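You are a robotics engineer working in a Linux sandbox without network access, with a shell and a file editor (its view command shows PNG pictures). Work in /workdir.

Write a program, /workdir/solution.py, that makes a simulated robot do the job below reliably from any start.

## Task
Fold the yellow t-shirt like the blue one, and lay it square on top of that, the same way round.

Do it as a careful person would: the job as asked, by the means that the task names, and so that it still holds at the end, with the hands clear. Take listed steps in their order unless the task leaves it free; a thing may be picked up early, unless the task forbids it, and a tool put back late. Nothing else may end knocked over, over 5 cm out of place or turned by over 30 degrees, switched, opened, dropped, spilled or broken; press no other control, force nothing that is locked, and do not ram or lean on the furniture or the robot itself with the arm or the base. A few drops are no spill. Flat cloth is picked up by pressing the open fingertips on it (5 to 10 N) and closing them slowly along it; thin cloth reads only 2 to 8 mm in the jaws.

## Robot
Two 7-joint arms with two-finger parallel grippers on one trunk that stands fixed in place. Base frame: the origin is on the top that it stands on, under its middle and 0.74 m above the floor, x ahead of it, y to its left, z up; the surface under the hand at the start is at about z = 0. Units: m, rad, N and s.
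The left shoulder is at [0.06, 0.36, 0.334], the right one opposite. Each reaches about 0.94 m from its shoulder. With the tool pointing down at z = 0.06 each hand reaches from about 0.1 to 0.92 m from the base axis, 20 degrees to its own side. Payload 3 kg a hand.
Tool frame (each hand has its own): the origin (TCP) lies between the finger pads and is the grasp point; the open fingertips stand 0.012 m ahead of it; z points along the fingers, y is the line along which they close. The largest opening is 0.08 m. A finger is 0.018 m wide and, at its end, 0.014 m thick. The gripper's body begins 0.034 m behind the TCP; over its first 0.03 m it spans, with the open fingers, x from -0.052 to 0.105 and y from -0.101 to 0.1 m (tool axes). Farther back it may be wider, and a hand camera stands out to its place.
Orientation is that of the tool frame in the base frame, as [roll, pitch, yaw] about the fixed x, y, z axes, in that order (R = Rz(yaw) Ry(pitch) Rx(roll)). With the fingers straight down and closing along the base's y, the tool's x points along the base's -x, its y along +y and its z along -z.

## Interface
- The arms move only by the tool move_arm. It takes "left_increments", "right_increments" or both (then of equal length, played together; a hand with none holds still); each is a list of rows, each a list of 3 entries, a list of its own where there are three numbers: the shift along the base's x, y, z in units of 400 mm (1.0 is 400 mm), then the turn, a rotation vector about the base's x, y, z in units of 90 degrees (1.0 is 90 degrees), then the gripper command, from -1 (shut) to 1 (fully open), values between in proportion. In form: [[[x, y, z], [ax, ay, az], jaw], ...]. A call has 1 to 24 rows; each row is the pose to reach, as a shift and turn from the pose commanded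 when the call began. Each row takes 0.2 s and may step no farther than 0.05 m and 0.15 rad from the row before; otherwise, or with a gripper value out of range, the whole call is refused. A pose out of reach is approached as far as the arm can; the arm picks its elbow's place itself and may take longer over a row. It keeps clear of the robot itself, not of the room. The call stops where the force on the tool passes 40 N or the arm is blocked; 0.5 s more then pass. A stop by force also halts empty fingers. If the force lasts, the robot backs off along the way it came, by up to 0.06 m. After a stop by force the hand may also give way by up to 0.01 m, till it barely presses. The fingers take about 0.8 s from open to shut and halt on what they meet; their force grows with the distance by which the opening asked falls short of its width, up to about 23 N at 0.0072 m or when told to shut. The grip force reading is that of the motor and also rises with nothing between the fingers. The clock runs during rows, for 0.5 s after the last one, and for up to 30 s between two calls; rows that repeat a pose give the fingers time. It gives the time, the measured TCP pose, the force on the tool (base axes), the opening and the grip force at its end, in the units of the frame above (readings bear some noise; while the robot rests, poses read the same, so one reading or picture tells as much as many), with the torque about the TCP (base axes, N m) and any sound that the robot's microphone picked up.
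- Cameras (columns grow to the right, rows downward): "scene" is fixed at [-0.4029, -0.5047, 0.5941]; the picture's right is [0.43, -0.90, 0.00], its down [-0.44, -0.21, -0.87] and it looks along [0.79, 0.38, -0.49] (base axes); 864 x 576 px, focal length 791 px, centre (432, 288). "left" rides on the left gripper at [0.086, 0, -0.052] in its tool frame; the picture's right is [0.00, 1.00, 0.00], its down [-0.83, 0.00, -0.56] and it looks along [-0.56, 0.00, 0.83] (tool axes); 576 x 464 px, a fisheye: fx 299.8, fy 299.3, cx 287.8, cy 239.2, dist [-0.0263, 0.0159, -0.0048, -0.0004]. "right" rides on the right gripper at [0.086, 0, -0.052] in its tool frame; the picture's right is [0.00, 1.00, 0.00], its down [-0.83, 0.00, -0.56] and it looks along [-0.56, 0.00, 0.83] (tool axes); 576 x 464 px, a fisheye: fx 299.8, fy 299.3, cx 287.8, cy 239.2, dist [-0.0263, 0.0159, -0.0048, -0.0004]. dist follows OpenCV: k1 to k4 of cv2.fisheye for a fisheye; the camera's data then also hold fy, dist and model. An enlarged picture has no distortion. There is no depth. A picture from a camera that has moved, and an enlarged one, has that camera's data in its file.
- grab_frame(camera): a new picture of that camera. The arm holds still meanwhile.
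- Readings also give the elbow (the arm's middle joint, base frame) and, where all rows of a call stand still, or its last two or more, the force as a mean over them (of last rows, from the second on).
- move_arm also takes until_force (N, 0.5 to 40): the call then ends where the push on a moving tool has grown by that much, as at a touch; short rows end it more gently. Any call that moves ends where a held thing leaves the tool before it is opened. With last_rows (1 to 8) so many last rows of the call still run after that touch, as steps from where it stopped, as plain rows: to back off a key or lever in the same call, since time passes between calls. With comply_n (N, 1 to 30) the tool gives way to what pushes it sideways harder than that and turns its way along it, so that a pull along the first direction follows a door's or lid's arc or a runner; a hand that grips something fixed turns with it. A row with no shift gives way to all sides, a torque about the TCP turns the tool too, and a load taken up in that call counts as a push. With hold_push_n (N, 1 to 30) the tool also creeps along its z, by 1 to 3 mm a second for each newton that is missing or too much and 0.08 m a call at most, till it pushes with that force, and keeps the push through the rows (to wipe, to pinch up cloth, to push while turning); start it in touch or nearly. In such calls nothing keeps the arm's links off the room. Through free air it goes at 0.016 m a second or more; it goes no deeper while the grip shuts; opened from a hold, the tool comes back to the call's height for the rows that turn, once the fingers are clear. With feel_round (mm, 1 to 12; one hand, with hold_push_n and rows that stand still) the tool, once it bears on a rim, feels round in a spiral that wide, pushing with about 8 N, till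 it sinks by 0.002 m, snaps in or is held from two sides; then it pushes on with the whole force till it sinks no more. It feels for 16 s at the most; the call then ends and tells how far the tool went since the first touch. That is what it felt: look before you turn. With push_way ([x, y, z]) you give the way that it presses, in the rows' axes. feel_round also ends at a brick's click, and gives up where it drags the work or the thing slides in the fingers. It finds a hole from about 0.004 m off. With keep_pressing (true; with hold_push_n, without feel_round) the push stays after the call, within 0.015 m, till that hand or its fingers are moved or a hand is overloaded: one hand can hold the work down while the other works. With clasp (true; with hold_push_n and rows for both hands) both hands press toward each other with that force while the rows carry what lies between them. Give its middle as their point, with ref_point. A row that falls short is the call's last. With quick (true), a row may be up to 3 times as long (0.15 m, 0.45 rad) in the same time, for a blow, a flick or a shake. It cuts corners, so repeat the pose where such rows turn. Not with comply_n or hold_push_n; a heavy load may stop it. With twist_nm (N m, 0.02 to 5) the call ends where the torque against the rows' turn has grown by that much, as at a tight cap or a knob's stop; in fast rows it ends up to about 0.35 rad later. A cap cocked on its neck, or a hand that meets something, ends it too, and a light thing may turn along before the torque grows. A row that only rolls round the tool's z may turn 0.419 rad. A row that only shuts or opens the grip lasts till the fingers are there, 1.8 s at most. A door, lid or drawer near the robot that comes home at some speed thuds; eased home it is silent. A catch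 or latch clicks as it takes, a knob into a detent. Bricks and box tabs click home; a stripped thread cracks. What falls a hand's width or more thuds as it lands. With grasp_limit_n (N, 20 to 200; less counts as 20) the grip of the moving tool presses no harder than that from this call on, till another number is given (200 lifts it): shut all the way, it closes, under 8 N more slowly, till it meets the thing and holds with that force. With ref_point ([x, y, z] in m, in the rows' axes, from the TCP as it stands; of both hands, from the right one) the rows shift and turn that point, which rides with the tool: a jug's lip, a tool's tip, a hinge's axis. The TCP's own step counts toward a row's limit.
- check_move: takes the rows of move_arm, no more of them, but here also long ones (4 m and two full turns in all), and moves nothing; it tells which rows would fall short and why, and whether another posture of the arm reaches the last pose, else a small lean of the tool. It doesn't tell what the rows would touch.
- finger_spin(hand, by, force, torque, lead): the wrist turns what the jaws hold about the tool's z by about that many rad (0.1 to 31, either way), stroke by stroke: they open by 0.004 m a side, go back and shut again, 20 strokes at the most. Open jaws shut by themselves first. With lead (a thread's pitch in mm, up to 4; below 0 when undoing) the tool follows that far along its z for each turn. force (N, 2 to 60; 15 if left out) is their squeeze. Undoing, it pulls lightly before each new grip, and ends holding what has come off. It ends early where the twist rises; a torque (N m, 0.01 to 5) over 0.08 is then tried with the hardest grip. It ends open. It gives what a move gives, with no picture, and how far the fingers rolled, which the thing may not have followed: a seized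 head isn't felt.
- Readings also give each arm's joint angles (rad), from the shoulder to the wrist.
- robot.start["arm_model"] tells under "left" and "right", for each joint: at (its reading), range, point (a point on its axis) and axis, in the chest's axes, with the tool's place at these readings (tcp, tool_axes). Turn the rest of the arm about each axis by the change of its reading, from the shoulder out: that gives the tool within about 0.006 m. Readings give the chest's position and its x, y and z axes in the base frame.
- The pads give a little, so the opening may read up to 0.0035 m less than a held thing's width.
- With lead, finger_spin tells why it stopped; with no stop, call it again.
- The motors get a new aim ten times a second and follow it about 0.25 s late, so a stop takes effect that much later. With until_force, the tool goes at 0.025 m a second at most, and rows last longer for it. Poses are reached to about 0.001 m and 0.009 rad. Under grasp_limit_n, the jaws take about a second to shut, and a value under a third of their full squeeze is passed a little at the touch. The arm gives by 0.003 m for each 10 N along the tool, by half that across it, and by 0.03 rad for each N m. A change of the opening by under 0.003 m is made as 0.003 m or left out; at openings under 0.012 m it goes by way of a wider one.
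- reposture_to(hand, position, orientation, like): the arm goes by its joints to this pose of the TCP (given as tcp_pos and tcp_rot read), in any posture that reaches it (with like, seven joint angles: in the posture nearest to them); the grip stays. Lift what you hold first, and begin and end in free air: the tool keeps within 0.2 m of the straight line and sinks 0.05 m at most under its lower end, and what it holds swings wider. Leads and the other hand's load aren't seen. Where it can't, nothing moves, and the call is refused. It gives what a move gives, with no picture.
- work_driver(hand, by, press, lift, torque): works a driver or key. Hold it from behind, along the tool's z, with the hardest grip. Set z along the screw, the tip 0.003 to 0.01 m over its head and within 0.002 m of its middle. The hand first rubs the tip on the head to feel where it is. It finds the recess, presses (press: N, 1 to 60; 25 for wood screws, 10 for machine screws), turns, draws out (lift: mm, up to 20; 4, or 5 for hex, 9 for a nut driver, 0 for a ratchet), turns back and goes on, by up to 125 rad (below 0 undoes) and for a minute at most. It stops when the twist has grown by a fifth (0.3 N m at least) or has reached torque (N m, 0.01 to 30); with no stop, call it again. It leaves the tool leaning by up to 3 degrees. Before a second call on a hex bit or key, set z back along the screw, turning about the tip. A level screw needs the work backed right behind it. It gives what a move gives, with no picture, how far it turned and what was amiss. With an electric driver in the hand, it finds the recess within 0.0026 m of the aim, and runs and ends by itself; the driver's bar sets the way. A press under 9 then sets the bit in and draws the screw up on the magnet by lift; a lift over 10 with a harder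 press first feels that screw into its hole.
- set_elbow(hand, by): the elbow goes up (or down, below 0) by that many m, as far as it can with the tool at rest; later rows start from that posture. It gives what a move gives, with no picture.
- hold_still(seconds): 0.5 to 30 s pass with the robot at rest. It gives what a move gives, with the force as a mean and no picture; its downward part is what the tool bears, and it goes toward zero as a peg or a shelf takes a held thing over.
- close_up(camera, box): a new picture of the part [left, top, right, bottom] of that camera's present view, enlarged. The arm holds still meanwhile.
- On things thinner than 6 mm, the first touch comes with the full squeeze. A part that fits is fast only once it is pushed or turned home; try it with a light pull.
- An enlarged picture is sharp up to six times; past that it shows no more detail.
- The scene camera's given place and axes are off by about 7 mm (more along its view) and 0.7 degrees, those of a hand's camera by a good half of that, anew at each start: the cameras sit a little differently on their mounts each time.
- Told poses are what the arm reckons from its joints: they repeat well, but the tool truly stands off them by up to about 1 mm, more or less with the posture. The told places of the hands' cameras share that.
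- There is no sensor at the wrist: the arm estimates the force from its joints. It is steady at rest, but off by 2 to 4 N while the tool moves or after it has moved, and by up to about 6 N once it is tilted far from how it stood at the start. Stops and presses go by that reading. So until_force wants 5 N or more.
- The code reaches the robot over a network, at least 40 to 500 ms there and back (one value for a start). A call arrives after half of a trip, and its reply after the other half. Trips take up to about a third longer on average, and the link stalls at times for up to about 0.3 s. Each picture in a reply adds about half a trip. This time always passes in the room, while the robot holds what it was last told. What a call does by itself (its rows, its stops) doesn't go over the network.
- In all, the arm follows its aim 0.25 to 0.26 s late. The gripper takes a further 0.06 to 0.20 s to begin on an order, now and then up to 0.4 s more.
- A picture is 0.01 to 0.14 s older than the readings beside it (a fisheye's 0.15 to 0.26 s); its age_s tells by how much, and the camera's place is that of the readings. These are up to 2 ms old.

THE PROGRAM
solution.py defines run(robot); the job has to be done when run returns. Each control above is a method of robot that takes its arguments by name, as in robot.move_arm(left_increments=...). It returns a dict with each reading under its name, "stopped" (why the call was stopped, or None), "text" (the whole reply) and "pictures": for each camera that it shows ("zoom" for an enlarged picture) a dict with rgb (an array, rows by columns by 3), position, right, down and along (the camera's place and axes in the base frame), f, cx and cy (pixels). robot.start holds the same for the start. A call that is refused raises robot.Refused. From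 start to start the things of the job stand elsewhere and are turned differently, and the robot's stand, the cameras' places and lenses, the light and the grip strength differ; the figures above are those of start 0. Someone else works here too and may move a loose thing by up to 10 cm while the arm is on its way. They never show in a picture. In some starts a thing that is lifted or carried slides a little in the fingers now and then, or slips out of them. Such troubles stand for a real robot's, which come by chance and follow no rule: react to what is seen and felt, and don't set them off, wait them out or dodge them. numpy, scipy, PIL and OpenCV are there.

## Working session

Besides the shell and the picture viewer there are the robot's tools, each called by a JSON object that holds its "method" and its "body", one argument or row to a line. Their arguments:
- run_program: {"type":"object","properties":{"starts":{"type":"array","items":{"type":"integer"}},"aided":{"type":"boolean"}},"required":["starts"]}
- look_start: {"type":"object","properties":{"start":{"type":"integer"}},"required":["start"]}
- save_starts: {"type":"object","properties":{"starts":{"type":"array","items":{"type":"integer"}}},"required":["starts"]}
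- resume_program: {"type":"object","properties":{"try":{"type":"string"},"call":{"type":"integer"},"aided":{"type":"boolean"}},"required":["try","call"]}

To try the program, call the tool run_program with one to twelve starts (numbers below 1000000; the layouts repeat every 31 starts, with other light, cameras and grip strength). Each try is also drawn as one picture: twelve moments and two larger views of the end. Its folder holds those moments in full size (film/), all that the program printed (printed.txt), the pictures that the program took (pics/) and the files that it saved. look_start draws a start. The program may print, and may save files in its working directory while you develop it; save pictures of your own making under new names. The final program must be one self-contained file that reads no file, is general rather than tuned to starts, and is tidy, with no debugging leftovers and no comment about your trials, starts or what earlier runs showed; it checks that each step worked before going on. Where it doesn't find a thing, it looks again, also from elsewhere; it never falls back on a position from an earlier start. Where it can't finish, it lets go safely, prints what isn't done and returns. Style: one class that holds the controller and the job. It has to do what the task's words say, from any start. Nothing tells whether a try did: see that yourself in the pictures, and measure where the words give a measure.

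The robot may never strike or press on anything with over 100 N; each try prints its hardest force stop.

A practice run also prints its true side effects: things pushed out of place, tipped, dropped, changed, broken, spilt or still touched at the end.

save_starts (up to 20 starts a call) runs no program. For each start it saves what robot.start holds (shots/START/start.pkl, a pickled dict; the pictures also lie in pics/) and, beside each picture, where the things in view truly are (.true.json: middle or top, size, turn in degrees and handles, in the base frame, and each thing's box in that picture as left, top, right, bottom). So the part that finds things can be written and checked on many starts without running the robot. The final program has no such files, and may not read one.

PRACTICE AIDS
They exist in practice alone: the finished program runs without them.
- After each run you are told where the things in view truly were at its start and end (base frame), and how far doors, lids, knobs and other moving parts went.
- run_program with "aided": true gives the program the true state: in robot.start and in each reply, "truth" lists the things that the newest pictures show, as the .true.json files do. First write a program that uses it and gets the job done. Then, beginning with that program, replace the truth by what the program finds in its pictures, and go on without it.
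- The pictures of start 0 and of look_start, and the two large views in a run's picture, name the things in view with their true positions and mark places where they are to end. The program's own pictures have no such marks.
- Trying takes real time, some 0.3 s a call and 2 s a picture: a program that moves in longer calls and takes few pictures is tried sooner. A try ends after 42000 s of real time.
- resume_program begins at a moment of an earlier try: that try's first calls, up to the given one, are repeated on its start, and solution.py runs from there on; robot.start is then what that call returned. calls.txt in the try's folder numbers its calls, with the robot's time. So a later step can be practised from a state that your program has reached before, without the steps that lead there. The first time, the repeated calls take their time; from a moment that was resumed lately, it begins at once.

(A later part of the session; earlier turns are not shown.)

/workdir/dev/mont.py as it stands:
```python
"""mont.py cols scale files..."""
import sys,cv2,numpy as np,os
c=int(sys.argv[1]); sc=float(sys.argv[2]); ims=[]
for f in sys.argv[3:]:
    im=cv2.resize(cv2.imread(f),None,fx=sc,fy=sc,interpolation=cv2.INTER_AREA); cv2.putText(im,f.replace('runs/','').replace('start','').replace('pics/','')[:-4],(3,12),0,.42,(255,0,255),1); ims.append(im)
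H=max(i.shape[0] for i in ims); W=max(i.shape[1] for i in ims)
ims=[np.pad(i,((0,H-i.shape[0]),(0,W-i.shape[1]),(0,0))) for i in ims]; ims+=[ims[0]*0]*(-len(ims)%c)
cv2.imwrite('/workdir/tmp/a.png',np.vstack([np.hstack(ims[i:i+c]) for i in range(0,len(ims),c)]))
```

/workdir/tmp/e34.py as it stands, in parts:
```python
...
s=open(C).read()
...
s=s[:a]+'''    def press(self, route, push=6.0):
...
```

```bash
cd /workdir; sed -n '/ carry /,/TROUBLE/p' runs/036_start95/log.txt | cut -c1-420; tail -25 runs/036_start95/calls.txt | cut -c1-200; grep -n -A10 "def put" runs/032_start31/solution.py; sed -n '1150,1235p' runs/032_start31/solution.py
```

```text
 322.6  1623 carry hang=0.181 gaps=[0.036 0.047] options=[([0.0, 0.0, 0.0, 0.0, 0.0], 'left'), ([0.0, 0.0, 0.0, 0.0, 0.0], 'right'), ([0.02, 0.16, 0.73, 0.0, 0.2], 'right'), ([0.01, 0.17, 0.61, -0.06, 0.23], 'right')]
 322.6  1629   faults [(2, 'l.joint', 0.029), (2, 'l.table', 0.012), (3, 'l.joint', 0.025), (4, 'l.joint', 0.007), (6, 'l.wall', 0.012), (6, 'r.joint', 0.008), (6, 'arms', 0.015), (7, 'r.joint', 0.015), (7, 'arms', 0.023), (8, 'l.wall', 0.009), (8, 'r.joint', 0.011), (8, 'arms', 0.012), (9, 'l.wall', 0.008)] {'left': [[0.41, 0.16, 0.3, -2.78, -0.19, 0.21], [0.44, 0.26, 0.1, -2.25, -0.43, -0.38]], 'right': [[0.32, -0.
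 322.6  1632   faults [(1, 'r.joint', 0.009), (1, 'r.lag', 0.015), (1, 'r.mast', 0.023), (2, 'r.joint', 0.042), (2, 'r.mast', 0.028), (2, 'r.table', 0.014), (2, 'arms', 0.011), (3, 'r.joint', 0.038), (3, 'r.mast', 0.024), (3, 'arms', 0.01), (4, 'r.wall', 0.017), (6, 'arms', 0.007), (7, 'arms', 0.013), (8, 'arms', 0.007)] {'left': [[0.41, 0.16, 0.3, -0.2, 0.5, -0.48], [0.44, 0.26, 0.1, 0.86, 0.42, 0.35]], 'right': [[0
 322.6  1635   faults [(2, 'l.joint', 0.027), (2, 'arms', 0.013), (3, 'l.joint', 0.022), (3, 'arms', 0.009), (5, 'l.wall', 0.009), (6, 'l.wall', 0.015), (7, 'l.wall', 0.012), (7, 'arms', 0.012), (8, 'l.wall', 0.017), (8, 'arms', 0.009), (9, 'l.wall', 0.016)] {'left': [[0.41, 0.16, 0.3, -2.19, -0.39, 0.16], [0.44, 0.26, 0.1, -2.26, -0.12, -0.36]], 'right': [[0.32, -0.03, 0.31, -0.26, 0.33, 0.93], [0.32, 0.1, 0.23, 0.9
 322.6  1638   faults [(2, 'arms', 0.008), (3, 'arms', 0.007), (6, 'arms', 0.008), (7, 'r.joint', 0.011), (7, 'arms', 0.017), (8, 'arms', 0.011), (9, 'arms', 0.008), (10, 'arms', 0.008), (11, 'arms', 0.012), (12, 'arms', 0.01), (13, 'r.lag', 0.013)] {'left': [[0.41, 0.16, 0.3, -0.2, 0.55, -0.55], [0.44, 0.26, 0.1, 0.92, 0.4, 0.3]], 'right': [[0.32, -0.03, 0.31, 2.59, -0.03, -0.35], [0.32, 0.1, 0.23, 4.0, 0.5, -0.2]]}
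 322.6  1726 plan cost=14.203 worst=0.013
 368.9  1779 press z=[19.4 19.2] push=[0.7 2.9] gave=[0.353 1.48 ]
 371.2  1802 pinched l:[ 0.41  -0.019  0.02  -3.334 -0.359  0.112] F[0.3, -0.2, 3.2] w=0.0079 q=[2.8, -1.2, -2.1, 2.1, -0.9, 1.0, -2.0] r:[ 0.272  0.002  0.02  -0.126 -0.03  -0.107] F[1.9, 1.5, 7.4] w=0.0076 q=[0.6, 0.4, 0.4, 2.5, -0.7, 0.4, 1.7]
 371.2  1802 folding lead=left drawn=[0. 0.] pile=[0.295 0.29  2.461 0.217 0.179] end=[-2.278 -0.112 -0.271  0.884 -0.036  0.405]
 380.8  1902 <left> cross 0.002 [[0.179, 0.335, 0.084], [0.225, 0.395, 0.101], [0.234, 0.431, 0.127], [0.189, 0.4, 0.141]] neck [0.177, 0.367, 0.081] open 0.1 top 0.296 rect [[0.269, 0.401], [0.217, 0.444], [0.113, 0.314], [0.153, 0.269]] 
 380.8  1902     folded blue t-shirt [0.296, 0.293, 0.031] {'yaw': 50.0}
 380.8  1902     folded white t-shirt [0.29, 0.296, 0.01] {'yaw': 56.0}
 380.8  1910 <right> cross 0.002 [[0.179, 0.335, 0.084], [0.223, 0.396, 0.101], [0.233, 0.431, 0.127], [0.188, 0.4, 0.141]] neck [0.177, 0.368, 0.081] open 0.1 top 0.296 rect [[0.268, 0.402], [0.212, 0.444], [0.113, 0.314], [0.153, 0.269]] 
 380.8  1910     folded blue t-shirt [0.296, 0.293, 0.031] {'yaw': 50.0}
 380.8  1910     folded white t-shirt [0.29, 0.296, 0.01] {'yaw': 56.0}
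 380.8  1917 <scene> cross 0.002 [[0.179, 0.335, 0.084], [0.224, 0.396, 0.101], [0.233, 0.431, 0.127], [0.188, 0.4, 0.141]] neck [0.177, 0.368, 0.081] open 0.1 top 0.296 rect [[0.268, 0.402], [0.217, 0.444], [0.113, 0.314], [0.153, 0.269]] 
 380.8  1917     folded blue t-shirt [0.296, 0.293, 0.031] {'yaw': 50.0}
 380.8  1917     folded white t-shirt [0.29, 0.296, 0.01] {'yaw': 56.0}
 380.8  1917 state film l:[ 0.235  0.424  0.282 -2.109 -0.34  -0.512] F[-0.3, -1.8, 0.3] w=0.0073 q=[0.8, -1.1, -0.9, 2.8, -0.5, 1.9, -1.7] r:[ 0.148  0.315  0.282  1.083 -0.139  0.852] F[-0.5, 0.1, 1.9] w=0.0059 q=[0.7, 0.5, 0.7, 1.9, 0.8, 0.8, -0.4]
 384.4  1935 short ['right hand out of reach, approached as far as the arm can: row 2 (row 2: the arm would meet the other arm; short by 0.01 m and 0.052 rad)']
 384.4  1935 state TROUBLE stack a hand fell short of its way l:[ 0.238  0.421  0.259 -2.175 -0.253 -0.419] F[-1.3, -0.2, 1.0] w=0.0073 q=[0.7, -1.1, -0.8, 2.9, -0.6, 1.8, -1.8] r:[ 0.149  0.314  0.27   1.02  -0.148  0.849] F[0.7, 0.3, 1.5] w=0.0059 q=[0.7, 0.5, 0.7, 1.9, 0.8, 0.7, -0.4]
111 323.7 s close_up
112 358.5 s move_arm
113 363.0 s move_arm
114 367.4 s move_arm
115 368.9 s move_arm
116 371.2 s move_arm
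117 375.9 s move_arm
118 380.8 s move_arm
119 381.2 s grab_frame
120 381.9 s grab_frame
121 382.5 s grab_frame
122 384.4 s move_arm
123 385.9 s move_arm
124 389.9 s move_arm
125 391.4 s move_arm
126 395.5 s move_arm
127 399.4 s move_arm
128 399.8 s grab_frame
129 400.5 s grab_frame
130 403.2 s move_arm
131 403.6 s grab_frame
132 404.3 s close_up
133 407.5 s move_arm
134 407.9 s grab_frame
135 408.6 s close_up
727:    def put(self, route, step=0.025):
728-        """Follow a route, and open the jaws on its last leg, so that the pinched edge falls forward."""
729-        self.follow({h: poses[:-1] for h, poses in route.items()}, step)
730-        shares = np.tile([0, 0, 0.1, 0.45, 0.8, 1.0], (7, 1)).T
731-        shares[:, 2] **= 3
732-        rows = {h: self.pose[h] + shares * np.clip(poses[-1] - poses[-2], -0.15, 0.15) for h, poses in route.items()}
733-        self.send({h: np.column_stack([poses[:, :6], np.full(len(poses), 0.025)]) for h, poses in rows.items()})
734-
735-    def let_go(self):
736-        """Bring whatever hangs from the hands down to the table, and open them."""
737-        high = sorted((h for h in HANDS if self.holds(h) and self.pose[h][2] > 0.1), key=lambda h: abs(self.pose[h][1]))
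            cost = 0.03 * (length > 0) + 0.1 * length + 0.02 * swing ** 2 + 0.4 * np.abs(miss) + self.reach(lead, goal, 0.24)
            cost += middles[:, 0] < end[0] - 0.01
            for h in HANDS:
                low, high = (self.placed(middles, angle, (ahead, sides[h])) for ahead in (0, 1.2 * hang))
                cost += self.reach(h, low, 0.3) + self.reach(h, high, 0.0)
                cost += 2 * np.maximum(0, high[:, 0] - min(self.walls[1] - 0.05, self.table[0]))
            for best in np.argsort(cost)[[0, 30]]:
                found.append((Spot(middles[best], angle[best], cost[best]), lead))
        return sorted(found, key=lambda option: option[0].cost)

    def carrying(self, grips, start, spot, lead, end, hang):
        """The hands' ways that lift the folded shirt by its fold, trail it down at a spot and draw it on to the pile.

        The fold's middle goes from start by that spot to end, and the hands turn with it while the shirt hangs."""
        out, ahead = grips[lead].out, along(spot.heading)
        turn, rest = wrap(spot.heading - heading(out)), wrap(self.pile.heading - spot.heading)
        level = PILE_TOP * (self.beyond(self.pile, spot.middle + 0.85 * hang * ahead) < 0)
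        stations = [(*(spot.middle + outward * hang * ahead), PILE_TOP + 0.034 + up * (hang + level - PILE_TOP), turn, roll)
                    for outward, up, roll in ((1.2, 1.15, 0), (1.17, 0.96, 0), (0.79, 0.82, 0), (0.38, 0.5, -0.16),
                                              (0.11, 0.14, -0.4), (0, 0, -0.4))]
        x, y, z = stations[0][:3]
        middle = np.array([(*start, 0.1, 0, 0), (*start, z, 0, 0),
                           (max(0.36, (start[0] + x) / 2), (start[1] + y) / 2, z + 0.01, 0.6 * turn, 0), *stations,
                           (*end, stations[-1][2], turn + rest, -0.4)])
        ways = {}
        for h, grip in grips.items():
            way = middle.copy()
            way[:, :2] += (grip.place - start) @ left_of(out) * along(heading(out) + np.pi / 2 + way[:, 3]).T
            laid, home = way[-2:]
            if h == lead:
                halfway = laid + (home - laid) * [0.5, 0.5, 0, 0.7, 0]
                after = [laid, laid, halfway, home, home + [*(-0.05 * along(self.pile.heading)), 0.03, 0, 0]]
            else:
                away = laid + [0, 0.08 * SIDE[h], 0.16, 0, 0.4]
                away[:2] += unit(away[:2] - self.shoulder(h)) * max(0, 0.36 - np.linalg.norm(away[:2] - self.shoulder(h)))
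                after = [laid + [*(-0.05 * ahead), 0.03, 0, 0]] + [away] * 4
            ways[h] = np.vstack([way[:-1], after])
        return ways

    def stack(self):
        """Lift the folded shirt by its fold, with both hands, and lay it on the pile with its collar up."""
        self.survey()
        self.pile = self.find_pile(self.close_look(self.pile.middle)) or self.pile
        _, mask, box = self.inspect(0.0)
        out, ahead = -along(box.heading), along(self.pile.heading)
        pair, inner = self.end_grips(mask, out, 0.028, 0.003)
        start = box.middle + (inner - box.middle @ out) * out
        hang = inner - np.percentile(MAP[mask] @ out, 0.1)
        end = self.pile.middle - (hang / 2 - 0.001) * ahead
        grips = dict(zip(HANDS, pair[::int(np.sign(ahead[0]))]))
        options = self.staging(end, (pair[0].place - pair[1].place) @ left_of(out) / 2, hang)[:3]
        self.trace("carry", hang=hang, gaps=np.array([g.gap for g in pair]), points=[g.place for g in pair],
                   options=[(np.round(s.middle - end, 2).tolist(), round(s.heading - self.pile.heading, 2), round(s.cost, 3), h) for s, h in options])
        route = self.take(*((grips, self.carrying(grips, start, *option, end, hang)) for option in options), easy=7.0, patience=8)
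        lead = min(HANDS, key=lambda h: route[h][-2, 2])
        self.trace("folding", lead=lead, drawn=route[lead][-2, :2] - route[lead][8, :2], pile=np.hstack(self.pile), end=np.array([route[h][8, 3:6] for h in HANDS]).ravel())
        self.follow({h: poses[:4] for h, poses in route.items()}, 0.028)
        self.trace("film")
        if not all(self.holds(h) for h in HANDS):
            raise Mess("the folded shirt slipped from the fingers")
        self.shirt_at, self.collar = self.pile.middle, self.pile.heading
        self.follow({h: poses[4:9] for h, poses in route.items()}, 0.02)
        self.put({OTHER[lead]: route[OTHER[lead]][8:10]})
        self.follow({h: poses[10:11] for h, poses in route.items()})
        self.trace("film")
        self.put({h: poses[11:] for h, poses in route.items()}, 0.02)

    def square_up(self):
        """Draw the shirt by the edge that has to lead, till it lies square on the pile."""
        goal = self.pile.middle + 0.005 * along(self.pile.heading)
        for _ in range(4):
            _, mask = self.look(PILE_TOP + 0.01)
            box = self.fit_box(mask, self.collar)
            shift, turn = goal - box.middle, wrap(self.pile.heading - box.heading)
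            self.trace("square", box=np.hstack(box), shift=shift @ axes_of(self.pile.heading), turn=turn, lines=[self.rim_of(box), self.rim_of(self.pile)])
            if np.abs(shift @ axes_of(self.pile.heading)).max() + 0.08 * abs(turn) < 0.016:
                return
            if np.linalg.norm(shift) > 0.1 or abs(turn) > 0.6:
                break
            out, points = unit(shift), MAP[mask]
            aside = np.clip(-turn * 0.006 / np.linalg.norm(shift), -0.06, 0.06)
            points = points[np.abs((points - box.middle) @ left_of(out) - aside) < 0.006]
            grip = Grip(points[np.argmax(points @ out)] - 0.01 * out, out, 0.036, PILE_TOP + 0.006, True, 0.11, 0.002)
            held = grip.place - 0.018 * out
            home = goal + axes_of(turn) @ (held - box.middle) + 0.006 * out
            way = self.and_off([(*(held + share * (home - held)), PILE_TOP + 0.03, share * turn) for share in (0.1, 0.5, 1.0)])
```

```bash
cd /workdir; cat > dev/seq.py <<'E'
"""one line per try: the sequence of steps"""
import sys,re,glob,numpy as np
for run in sys.argv[1:]:
  for d in sorted(glob.glob(f'/workdir/runs/{run}_start*')):
    o=[]
    for l in open(d+'/log.txt'):
        t=l.split()[0].split('.')[0]
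        if m:=re.search(r' length=([\d.]+)',l): o.append('L'+m[1][2:4].ljust(2,'0'))
        elif m:=re.search(r' span=([\d.]+)',l): o.append('s'+m[1][2:5])
        elif m:=re.search(r'slanting shape=\[([^]]*)\] error=(\S+) neck=(\S+) wanted=(\S+)',l): s=np.array(m[1].split(),float); o.append(f"[{t} e{float(m[2])*1000:.0f} h{s[0]*100:.0f},{s[1]*100:.0f} c{s[2]*100:.0f},{s[3]*100:.0f} {'+' if m[3]==m[4] else '-'}]")
        elif m:=re.search(r' lie shape=\[([^]]*)\] error=(\S+) front=(\S+)',l): s=np.array(m[1].split(),float); o.append(f"({t} e{float(m[2])*1000:.0f} n{s[0]*1000:.0f} w{(s[1]+s[3])*1000:.0f} l{s[4]*1000:.0f},{s[5]*1000:.0f} {'F' if float(m[3])>.42 else 'B'})")
        elif 'TROUBLE' in l: o.append(f'!{t}:'+l.split('TROUBLE ')[1].split(' l:[')[0].split(' ',1)[1][-28:]+'!')
        elif ' strip ' in l: o.append('STRIP')
        elif ' folding ' in l: o.append(f'CARRY@{t}')
    print(d.split('/')[-1].replace('start',''),' '.join(o))
E
python dev/seq.py 032 033 034 035 036
```

```text
032_31 L30 L50 s524 [100 e4 h44,17 c5,-17 +] s394 (152 e4 n89 w251 l401,429 F) s393 (191 e2 n88 w248 l426,426 B) STRIP !313:no clear way for the arms! CARRY@398 !470: does not show in the middle!
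032_42 L43 L50 s442 L49 s455 L50 s526 [161 e10 h44,15 c9,-23 +] s394 (204 e3 n92 w288 l414,420 B) s394 (244 e4 n91 w242 l426,428 F) s393 (285 e3 n93 w247 l426,429 B) STRIP CARRY@391 !515:s not lie square on the pile!
032_43 L36 L50 s53 [96 e8 h41,16 c8,-20 +] s394 (134 e9 n85 w241 l391,350 B) s323 (170 e7 n89 w216 l359,403 F) s38 (209 e3 n97 w247 l425,428 B) STRIP CARRY@310 !375:s not lie square on the pile!
032_45 L39 L47 s513 [106 e9 h41,15 c6,-15 +] s395 (142 e28 n24 w77 l434,344 B) !142:rt does not come to lie flat! L48 L50 s501 [239 e6 h42,15 c5,-18 +] s394 (279 e4 n94 w255 l396,434 B) STRIP CARRY@365 !438: does not show in the middle!
032_50 L29 L49 s487 [107 e13 h40,13 c12,-27 -] L50 s505 [181 e7 h41,14 c7,-21 +] s386 (229 e7 n80 w196 l382,404 B) s394 (277 e3 n98 w206 l426,434 F) s393 (319 e3 n96 w245 l423,443 B) STRIP !449:a hand fell short of its way! CARRY@518 !526:pose is now the measured one! !548:e shirt is not folded neatly!
032_59 L33 !54: does not hang from the hand! !59:no clear way for the arms! !59:no clear way for the arms! !59:no clear way for the arms! !59:no clear way for the arms! !59:no clear way for the arms! !59:no clear way for the arms! !59:no clear way for the arms! !59:no clear way for the arms!
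033_33 L43 L50 s47 [92 e9 h41,20 c2,-7 +] s395 (141 e15 n125 w151 l393,386 B) !152:omething stands under a hand! (157 e13 n72 w270 l389,366 B) s394 (198 e8 n102 w240 l439,410 B) s393 (235 e11 n102 w178 l444,408 B) !247:omething stands under a hand! (252 e10 n76 w272 l444,373 B) s393 (289 e10 n27 w307 l423,413 B) !289:rt does not come to lie flat!
033_40 L38 L50 s527 [94 e5 h43,14 c8,-22 +] s393 (137 e4 n84 w246 l405,428 B) s393 (178 e3 n80 w231 l423,434 F) s389 (218 e2 n87 w230 l424,430 B) STRIP CARRY@332
033_47 L37 L48 s5 [94 e9 h36,20 c8,-22 +] s389 (156 e4 n85 w298 l411,433 B) s394 (199 e3 n79 w228 l426,439 F) STRIP CARRY@316 !347:e shirt is not folded neatly! L36
033_55 L32 L49 s467 L49 s449 L50 s523 [135 e7 h43,15 c-1,-13 +] s394 (180 e6 n81 w280 l402,433 B) s394 (222 e3 n89 w229 l426,435 F) s394 (263 e3 n80 w226 l424,437 B) STRIP CARRY@382 !442:e shirt is not folded neatly! L35
033_56 L39 L48 s525 [94 e7 h39,17 c10,-21 +] s394 (146 e4 n87 w271 l400,426 B) s395 (191 e5 n80 w275 l427,394 F) s393 (235 e5 n96 w170 l438,396 B) s395 (277 e7 n72 w233 l427,373 F) s393 (319 e6 n85 w231 l444,371 B) s394 (364 e5 n92 w232 l430,370 F) s392 !403:rt does not come to lie flat!
033_60 L42 L50 s529 [101 e7 h41,16 c8,-21 +] s394 (152 e3 n86 w268 l421,428 F) s394 (196 e5 n78 w298 l436,384 B) s389 (245 e7 n87 w190 l436,373 F) s394 (301 e5 n91 w201 l437,381 B) s394 (345 e7 n84 w208 l437,361 F) s394 (389 e5 n85 w202 l446,378 B) s394 !422:rt does not come to lie flat!
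034_37 L38 L43 s433 L49 s467 L50 s529 [149 e8 h44,15 c8,-22 -] !165:a pinch caught too little! [171 e8 h43,15 c9,-23 -] L47 s484 [235 e5 h39,17 c7,-21 +] s37 (279 e5 n77 w261 l374,435 B) s391 (313 e3 n88 w233 l425,434 F) s394 (352 e3 n91 w231 l423,428 B) STRIP CARRY@458 !541:e shirt is not folded neatly! L38
034_44 !19: hand met the table too hard! L34 L50 s516 [111 e8 h44,14 c-0,-15 -] L47 s487 !158:irt slipped from the fingers! L44 L46 s458 L50 s502 [283 e5 h35,19 c6,-23 +] s333 (327 e29 n-2 w314 l370,403 B) !327:rt does not come to lie flat!
034_73 L27 L50 s525 [92 e9 h41,16 c9,-24 +] s393 (143 e4 n88 w272 l402,427 F) s393 (177 e2 n92 w251 l423,438 F) s39 (215 e3 n87 w247 l419,436 B) STRIP !315:a pinch caught too little! CARRY@359 !386:e shirt is not folded neatly! L29
034_86 L40 L50 s496 [89 e11 h41,13 c9,-27 -] L50 s43 L48 s471 [169 e9 h40,14 c10,-20 +] s387 (216 e6 n97 w247 l381,430 B) !247:a pinch caught too little! (253 e5 n99 w252 l390,429 B) !281:a pinch caught too little! (285 e4 n97 w257 l397,429 B) s395 (325 e6 n99 w277 l439,378 F) s357 (366 e7 n101 w186 l416,402 B) s394 (407 e9 n84 w220 l439,358 F) s393 (448 e6 n89 w228 l428,367 B) !448:rt does not come to lie flat!
034_90 L38 L50 s528 [104 e10 h45,14 c8,-21 +] s394 (146 e4 n63 w293 l407,444 F) s395 (184 e3 n88 w257 l432,435 B) s394 (221 e3 n77 w236 l435,436 B) s395 (259 e3 n86 w247 l429,428 F) s393 (293 e3 n80 w246 l429,441 B) STRIP CARRY@385 !435:e shirt is not folded neatly! !457: does not hang from the hand!
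034_91 L43 L50 s501 [100 e14 h46,18 c2,-9 +] L46 s449 L49 s477 [190 e12 h38,21 c5,-11 +] L47 s472 [252 e5 h42,16 c4,-12 +] s389 (299 e5 n91 w264 l405,421 F) s395 (341 e3 n85 w233 l430,429 B) STRIP CARRY@474
035_104 L27 L50 s529 [108 e7 h43,15 c8,-23 +] s395 (151 e5 n76 w267 l395,432 B) s394 (190 e3 n82 w242 l429,426 F) s391 (230 e4 n78 w242 l417,435 B) STRIP CARRY@349 !380:e shirt is not folded neatly! L30
035_64 L33 L49 s508 [86 e5 h44,15 c3,-15 +] s394 (135 e6 n87 w261 l401,436 B) s393 (177 e2 n82 w238 l427,438 F) s394 (216 e3 n81 w236 l420,440 B) STRIP !332:a pinch caught too little! CARRY@380 !420:s not lie square on the pile! L29
035_68 L36 L42 s442 L50 s525 [134 e5 h42,16 c6,-22 -] L48 s419 L48 s418 L47 s417 L47 s439 L50 s508 [306 e14 h42,15 c12,-26 -] L50 s47 [375 e6 h38,16 c8,-23 +] s322 (421 e16 n72 w224 l349,335 B) !421:rt does not come to lie flat!
035_74 L39 L50 s46 L50 s422 L50 s486 [159 e11 h42,21 c6,-10 +] L45 s414 L45 s408 L50 s417 L49 s427 L47 s42 L46 s444 !345: come to hang by its corners! [360 e52 h26,8 c7,-2 +] L25 L49 s407 L47 s412 L50 s475 [500 e14 h39,17 c12,-24 +] L50 s507 [573 e4 h41,17 c8,-22 +] s393 (620 e9 n77 w249 l384,360 B) s341 (657 e5 n90 w222 l369,452 B) s378 (695 e5 n79 w280 l434,383 F) s394 (735 e7 n80 w222 l438,373 B) !735:rt does not come to lie flat!
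035_75 L33 L50 s529 [107 e6 h44,15 c9,-22 -] L47 s438 L50 s522 [207 e11 h38,19 c10,-24 +] L37 L50 s485 [304 e6 h34,16 c8,-23 +] s316 (355 e33 n35 w56 l403,325 B) !355:rt does not come to lie flat!
035_76 L40 L47 s457 L50 s488 [137 e13 h40,22 c6,-10 +] L47 s436 L48 s439 L50 s495 [255 e6 h40,15 c4,-18 +] s395 (304 e25 n44 w59 l461,368 B) !304:rt does not come to lie flat!
036_105 L47 L52 s498 [101 e7 h43,20 c4,-10 +] s394 (143 e3 n104 w283 l417,439 B) s393 (184 e3 n86 w247 l436,428 F) s393 (224 e3 n84 w237 l430,433 B) STRIP CARRY@376 !450:e shirt is not folded neatly!
036_106 L37 L50 s486 [121 e13 h39,17 c12,-24 -] L52 s513 [199 e5 h38,17 c8,-23 +] L50 s526 [281 e5 h41,18 c4,-17 +] s387 (328 e28 n94 w125 l413,323 B) !328:rt does not come to lie flat!
036_107 L40 L43 s426 L48 !100:pose is now the measured one! L35 L50 s466 L47 s465 L52 s47 [271 e15 h40,17 c14,-23 -]
036_93 L30 L52 s529 [116 e9 h45,14 c8,-22 +] s395 (171 e4 n108 w274 l416,439 F) s393 (215 e3 n88 w248 l440,435 B) STRIP !363:a pinch caught too little! CARRY@438 !531:e shirt is not folded neatly!
036_95 L37 L52 s529 [100 e9 h45,14 c8,-23 +] s385 (153 e4 n108 w280 l419,432 B) s394 (197 e3 n83 w239 l426,438 F) s394 (241 e3 n93 w244 l429,438 B) STRIP CARRY@371 !384:a hand fell short of its way! !407:e shirt is not folded neatly!
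036_99 L36 L43 s426 L48 s407 L50 s456 L50 s45 L52 s499 [220 e5 h41,17 c6,-19 -] L49 s476 [284 e8 h45,10 c8,-18 +] s385 (326 e4 n111 w275 l412,420 B) s394 (365 e4 n78 w230 l418,422 F) s386 (405 e4 n76 w227 l421,422 B) STRIP !473:e shirt is not folded neatly!
```

```bash
cd /workdir; ls runs/036_start106 runs/035_start76 runs/032_start45 | tr '\n' ' '; python dev/mont.py 4 1 $(ls runs/036_start106/v*slanting.png runs/036_start106/v*lie.png | sort) $(ls runs/035_start76/v*slanting.png runs/035_start76/v*lie.png | sort | tail -2) $(ls runs/032_start45/v*slanting.png runs/032_start45/v*lie.png | sort | head -2) runs/036_start93/v03_slanting.png runs/036_start93/v04_lie.png runs/036_start105/v03_slanting.png runs/036_start105/v04_lie.png
```

```text
runs/032_start45: calls.txt film film.png log.txt pics printed.txt solution.py v01_tip.png v02_tip.png v03_slanting.png v04_lie.png v05_tip.png v06_tip.png v07_slanting.png v08_lie.png v09_fold.png v10_strip.png v11_half.png v12_hem.png v13_hem.png v14_packet.png v15_carry.png v16_square.png v17_pull.png v18_square.png v19_pull.png v20_square.png v21_packet.png v22_side.png v23_side.png  runs/035_start76: calls.txt film film.png log.txt pics printed.txt solution.py v01_tip.png v02_tip.png v03_tip.png v04_slanting.png v05_tip.png v06_tip.png v07_tip.png v08_slanting.png v09_lie.png  runs/036_start106: calls.txt film film.png log.txt pics printed.txt solution.py v01_tip.png v02_tip.png v03_slanting.png v04_tip.png v05_slanting.png v06_tip.png v07_slanting.png v08_lie.png 
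```

View /workdir/tmp/a.png

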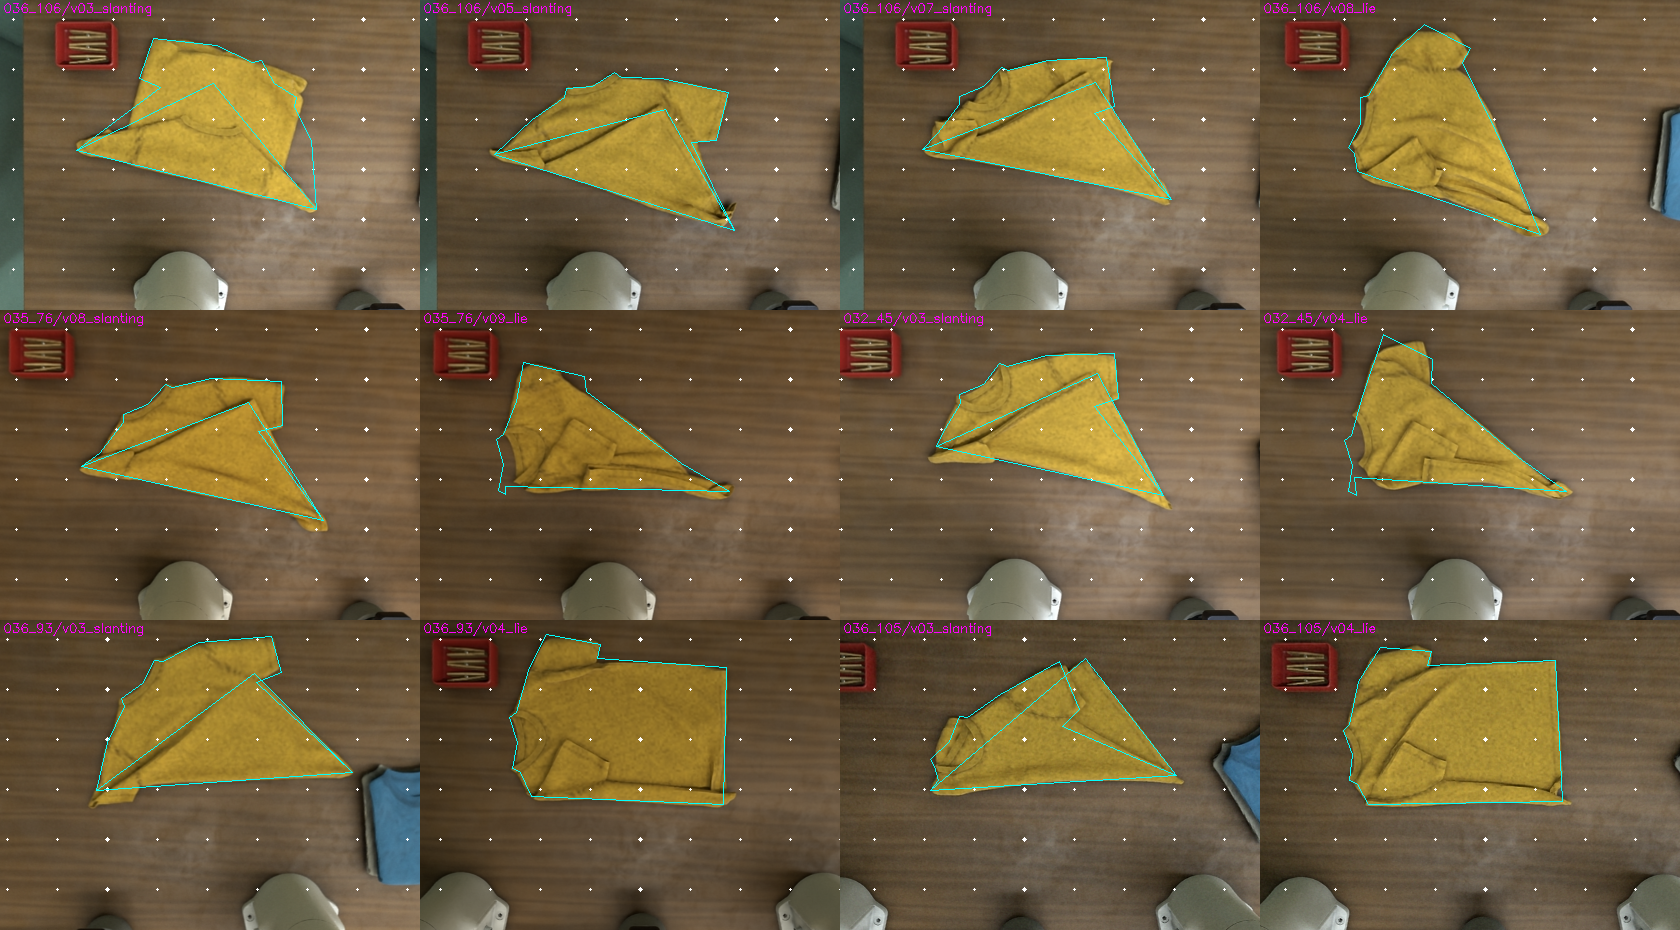

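```bash
cd /workdir; python dev/tips.py 036_99 036_107 036_106 036_93 036_95 036_105
```

```text
(no output)
```

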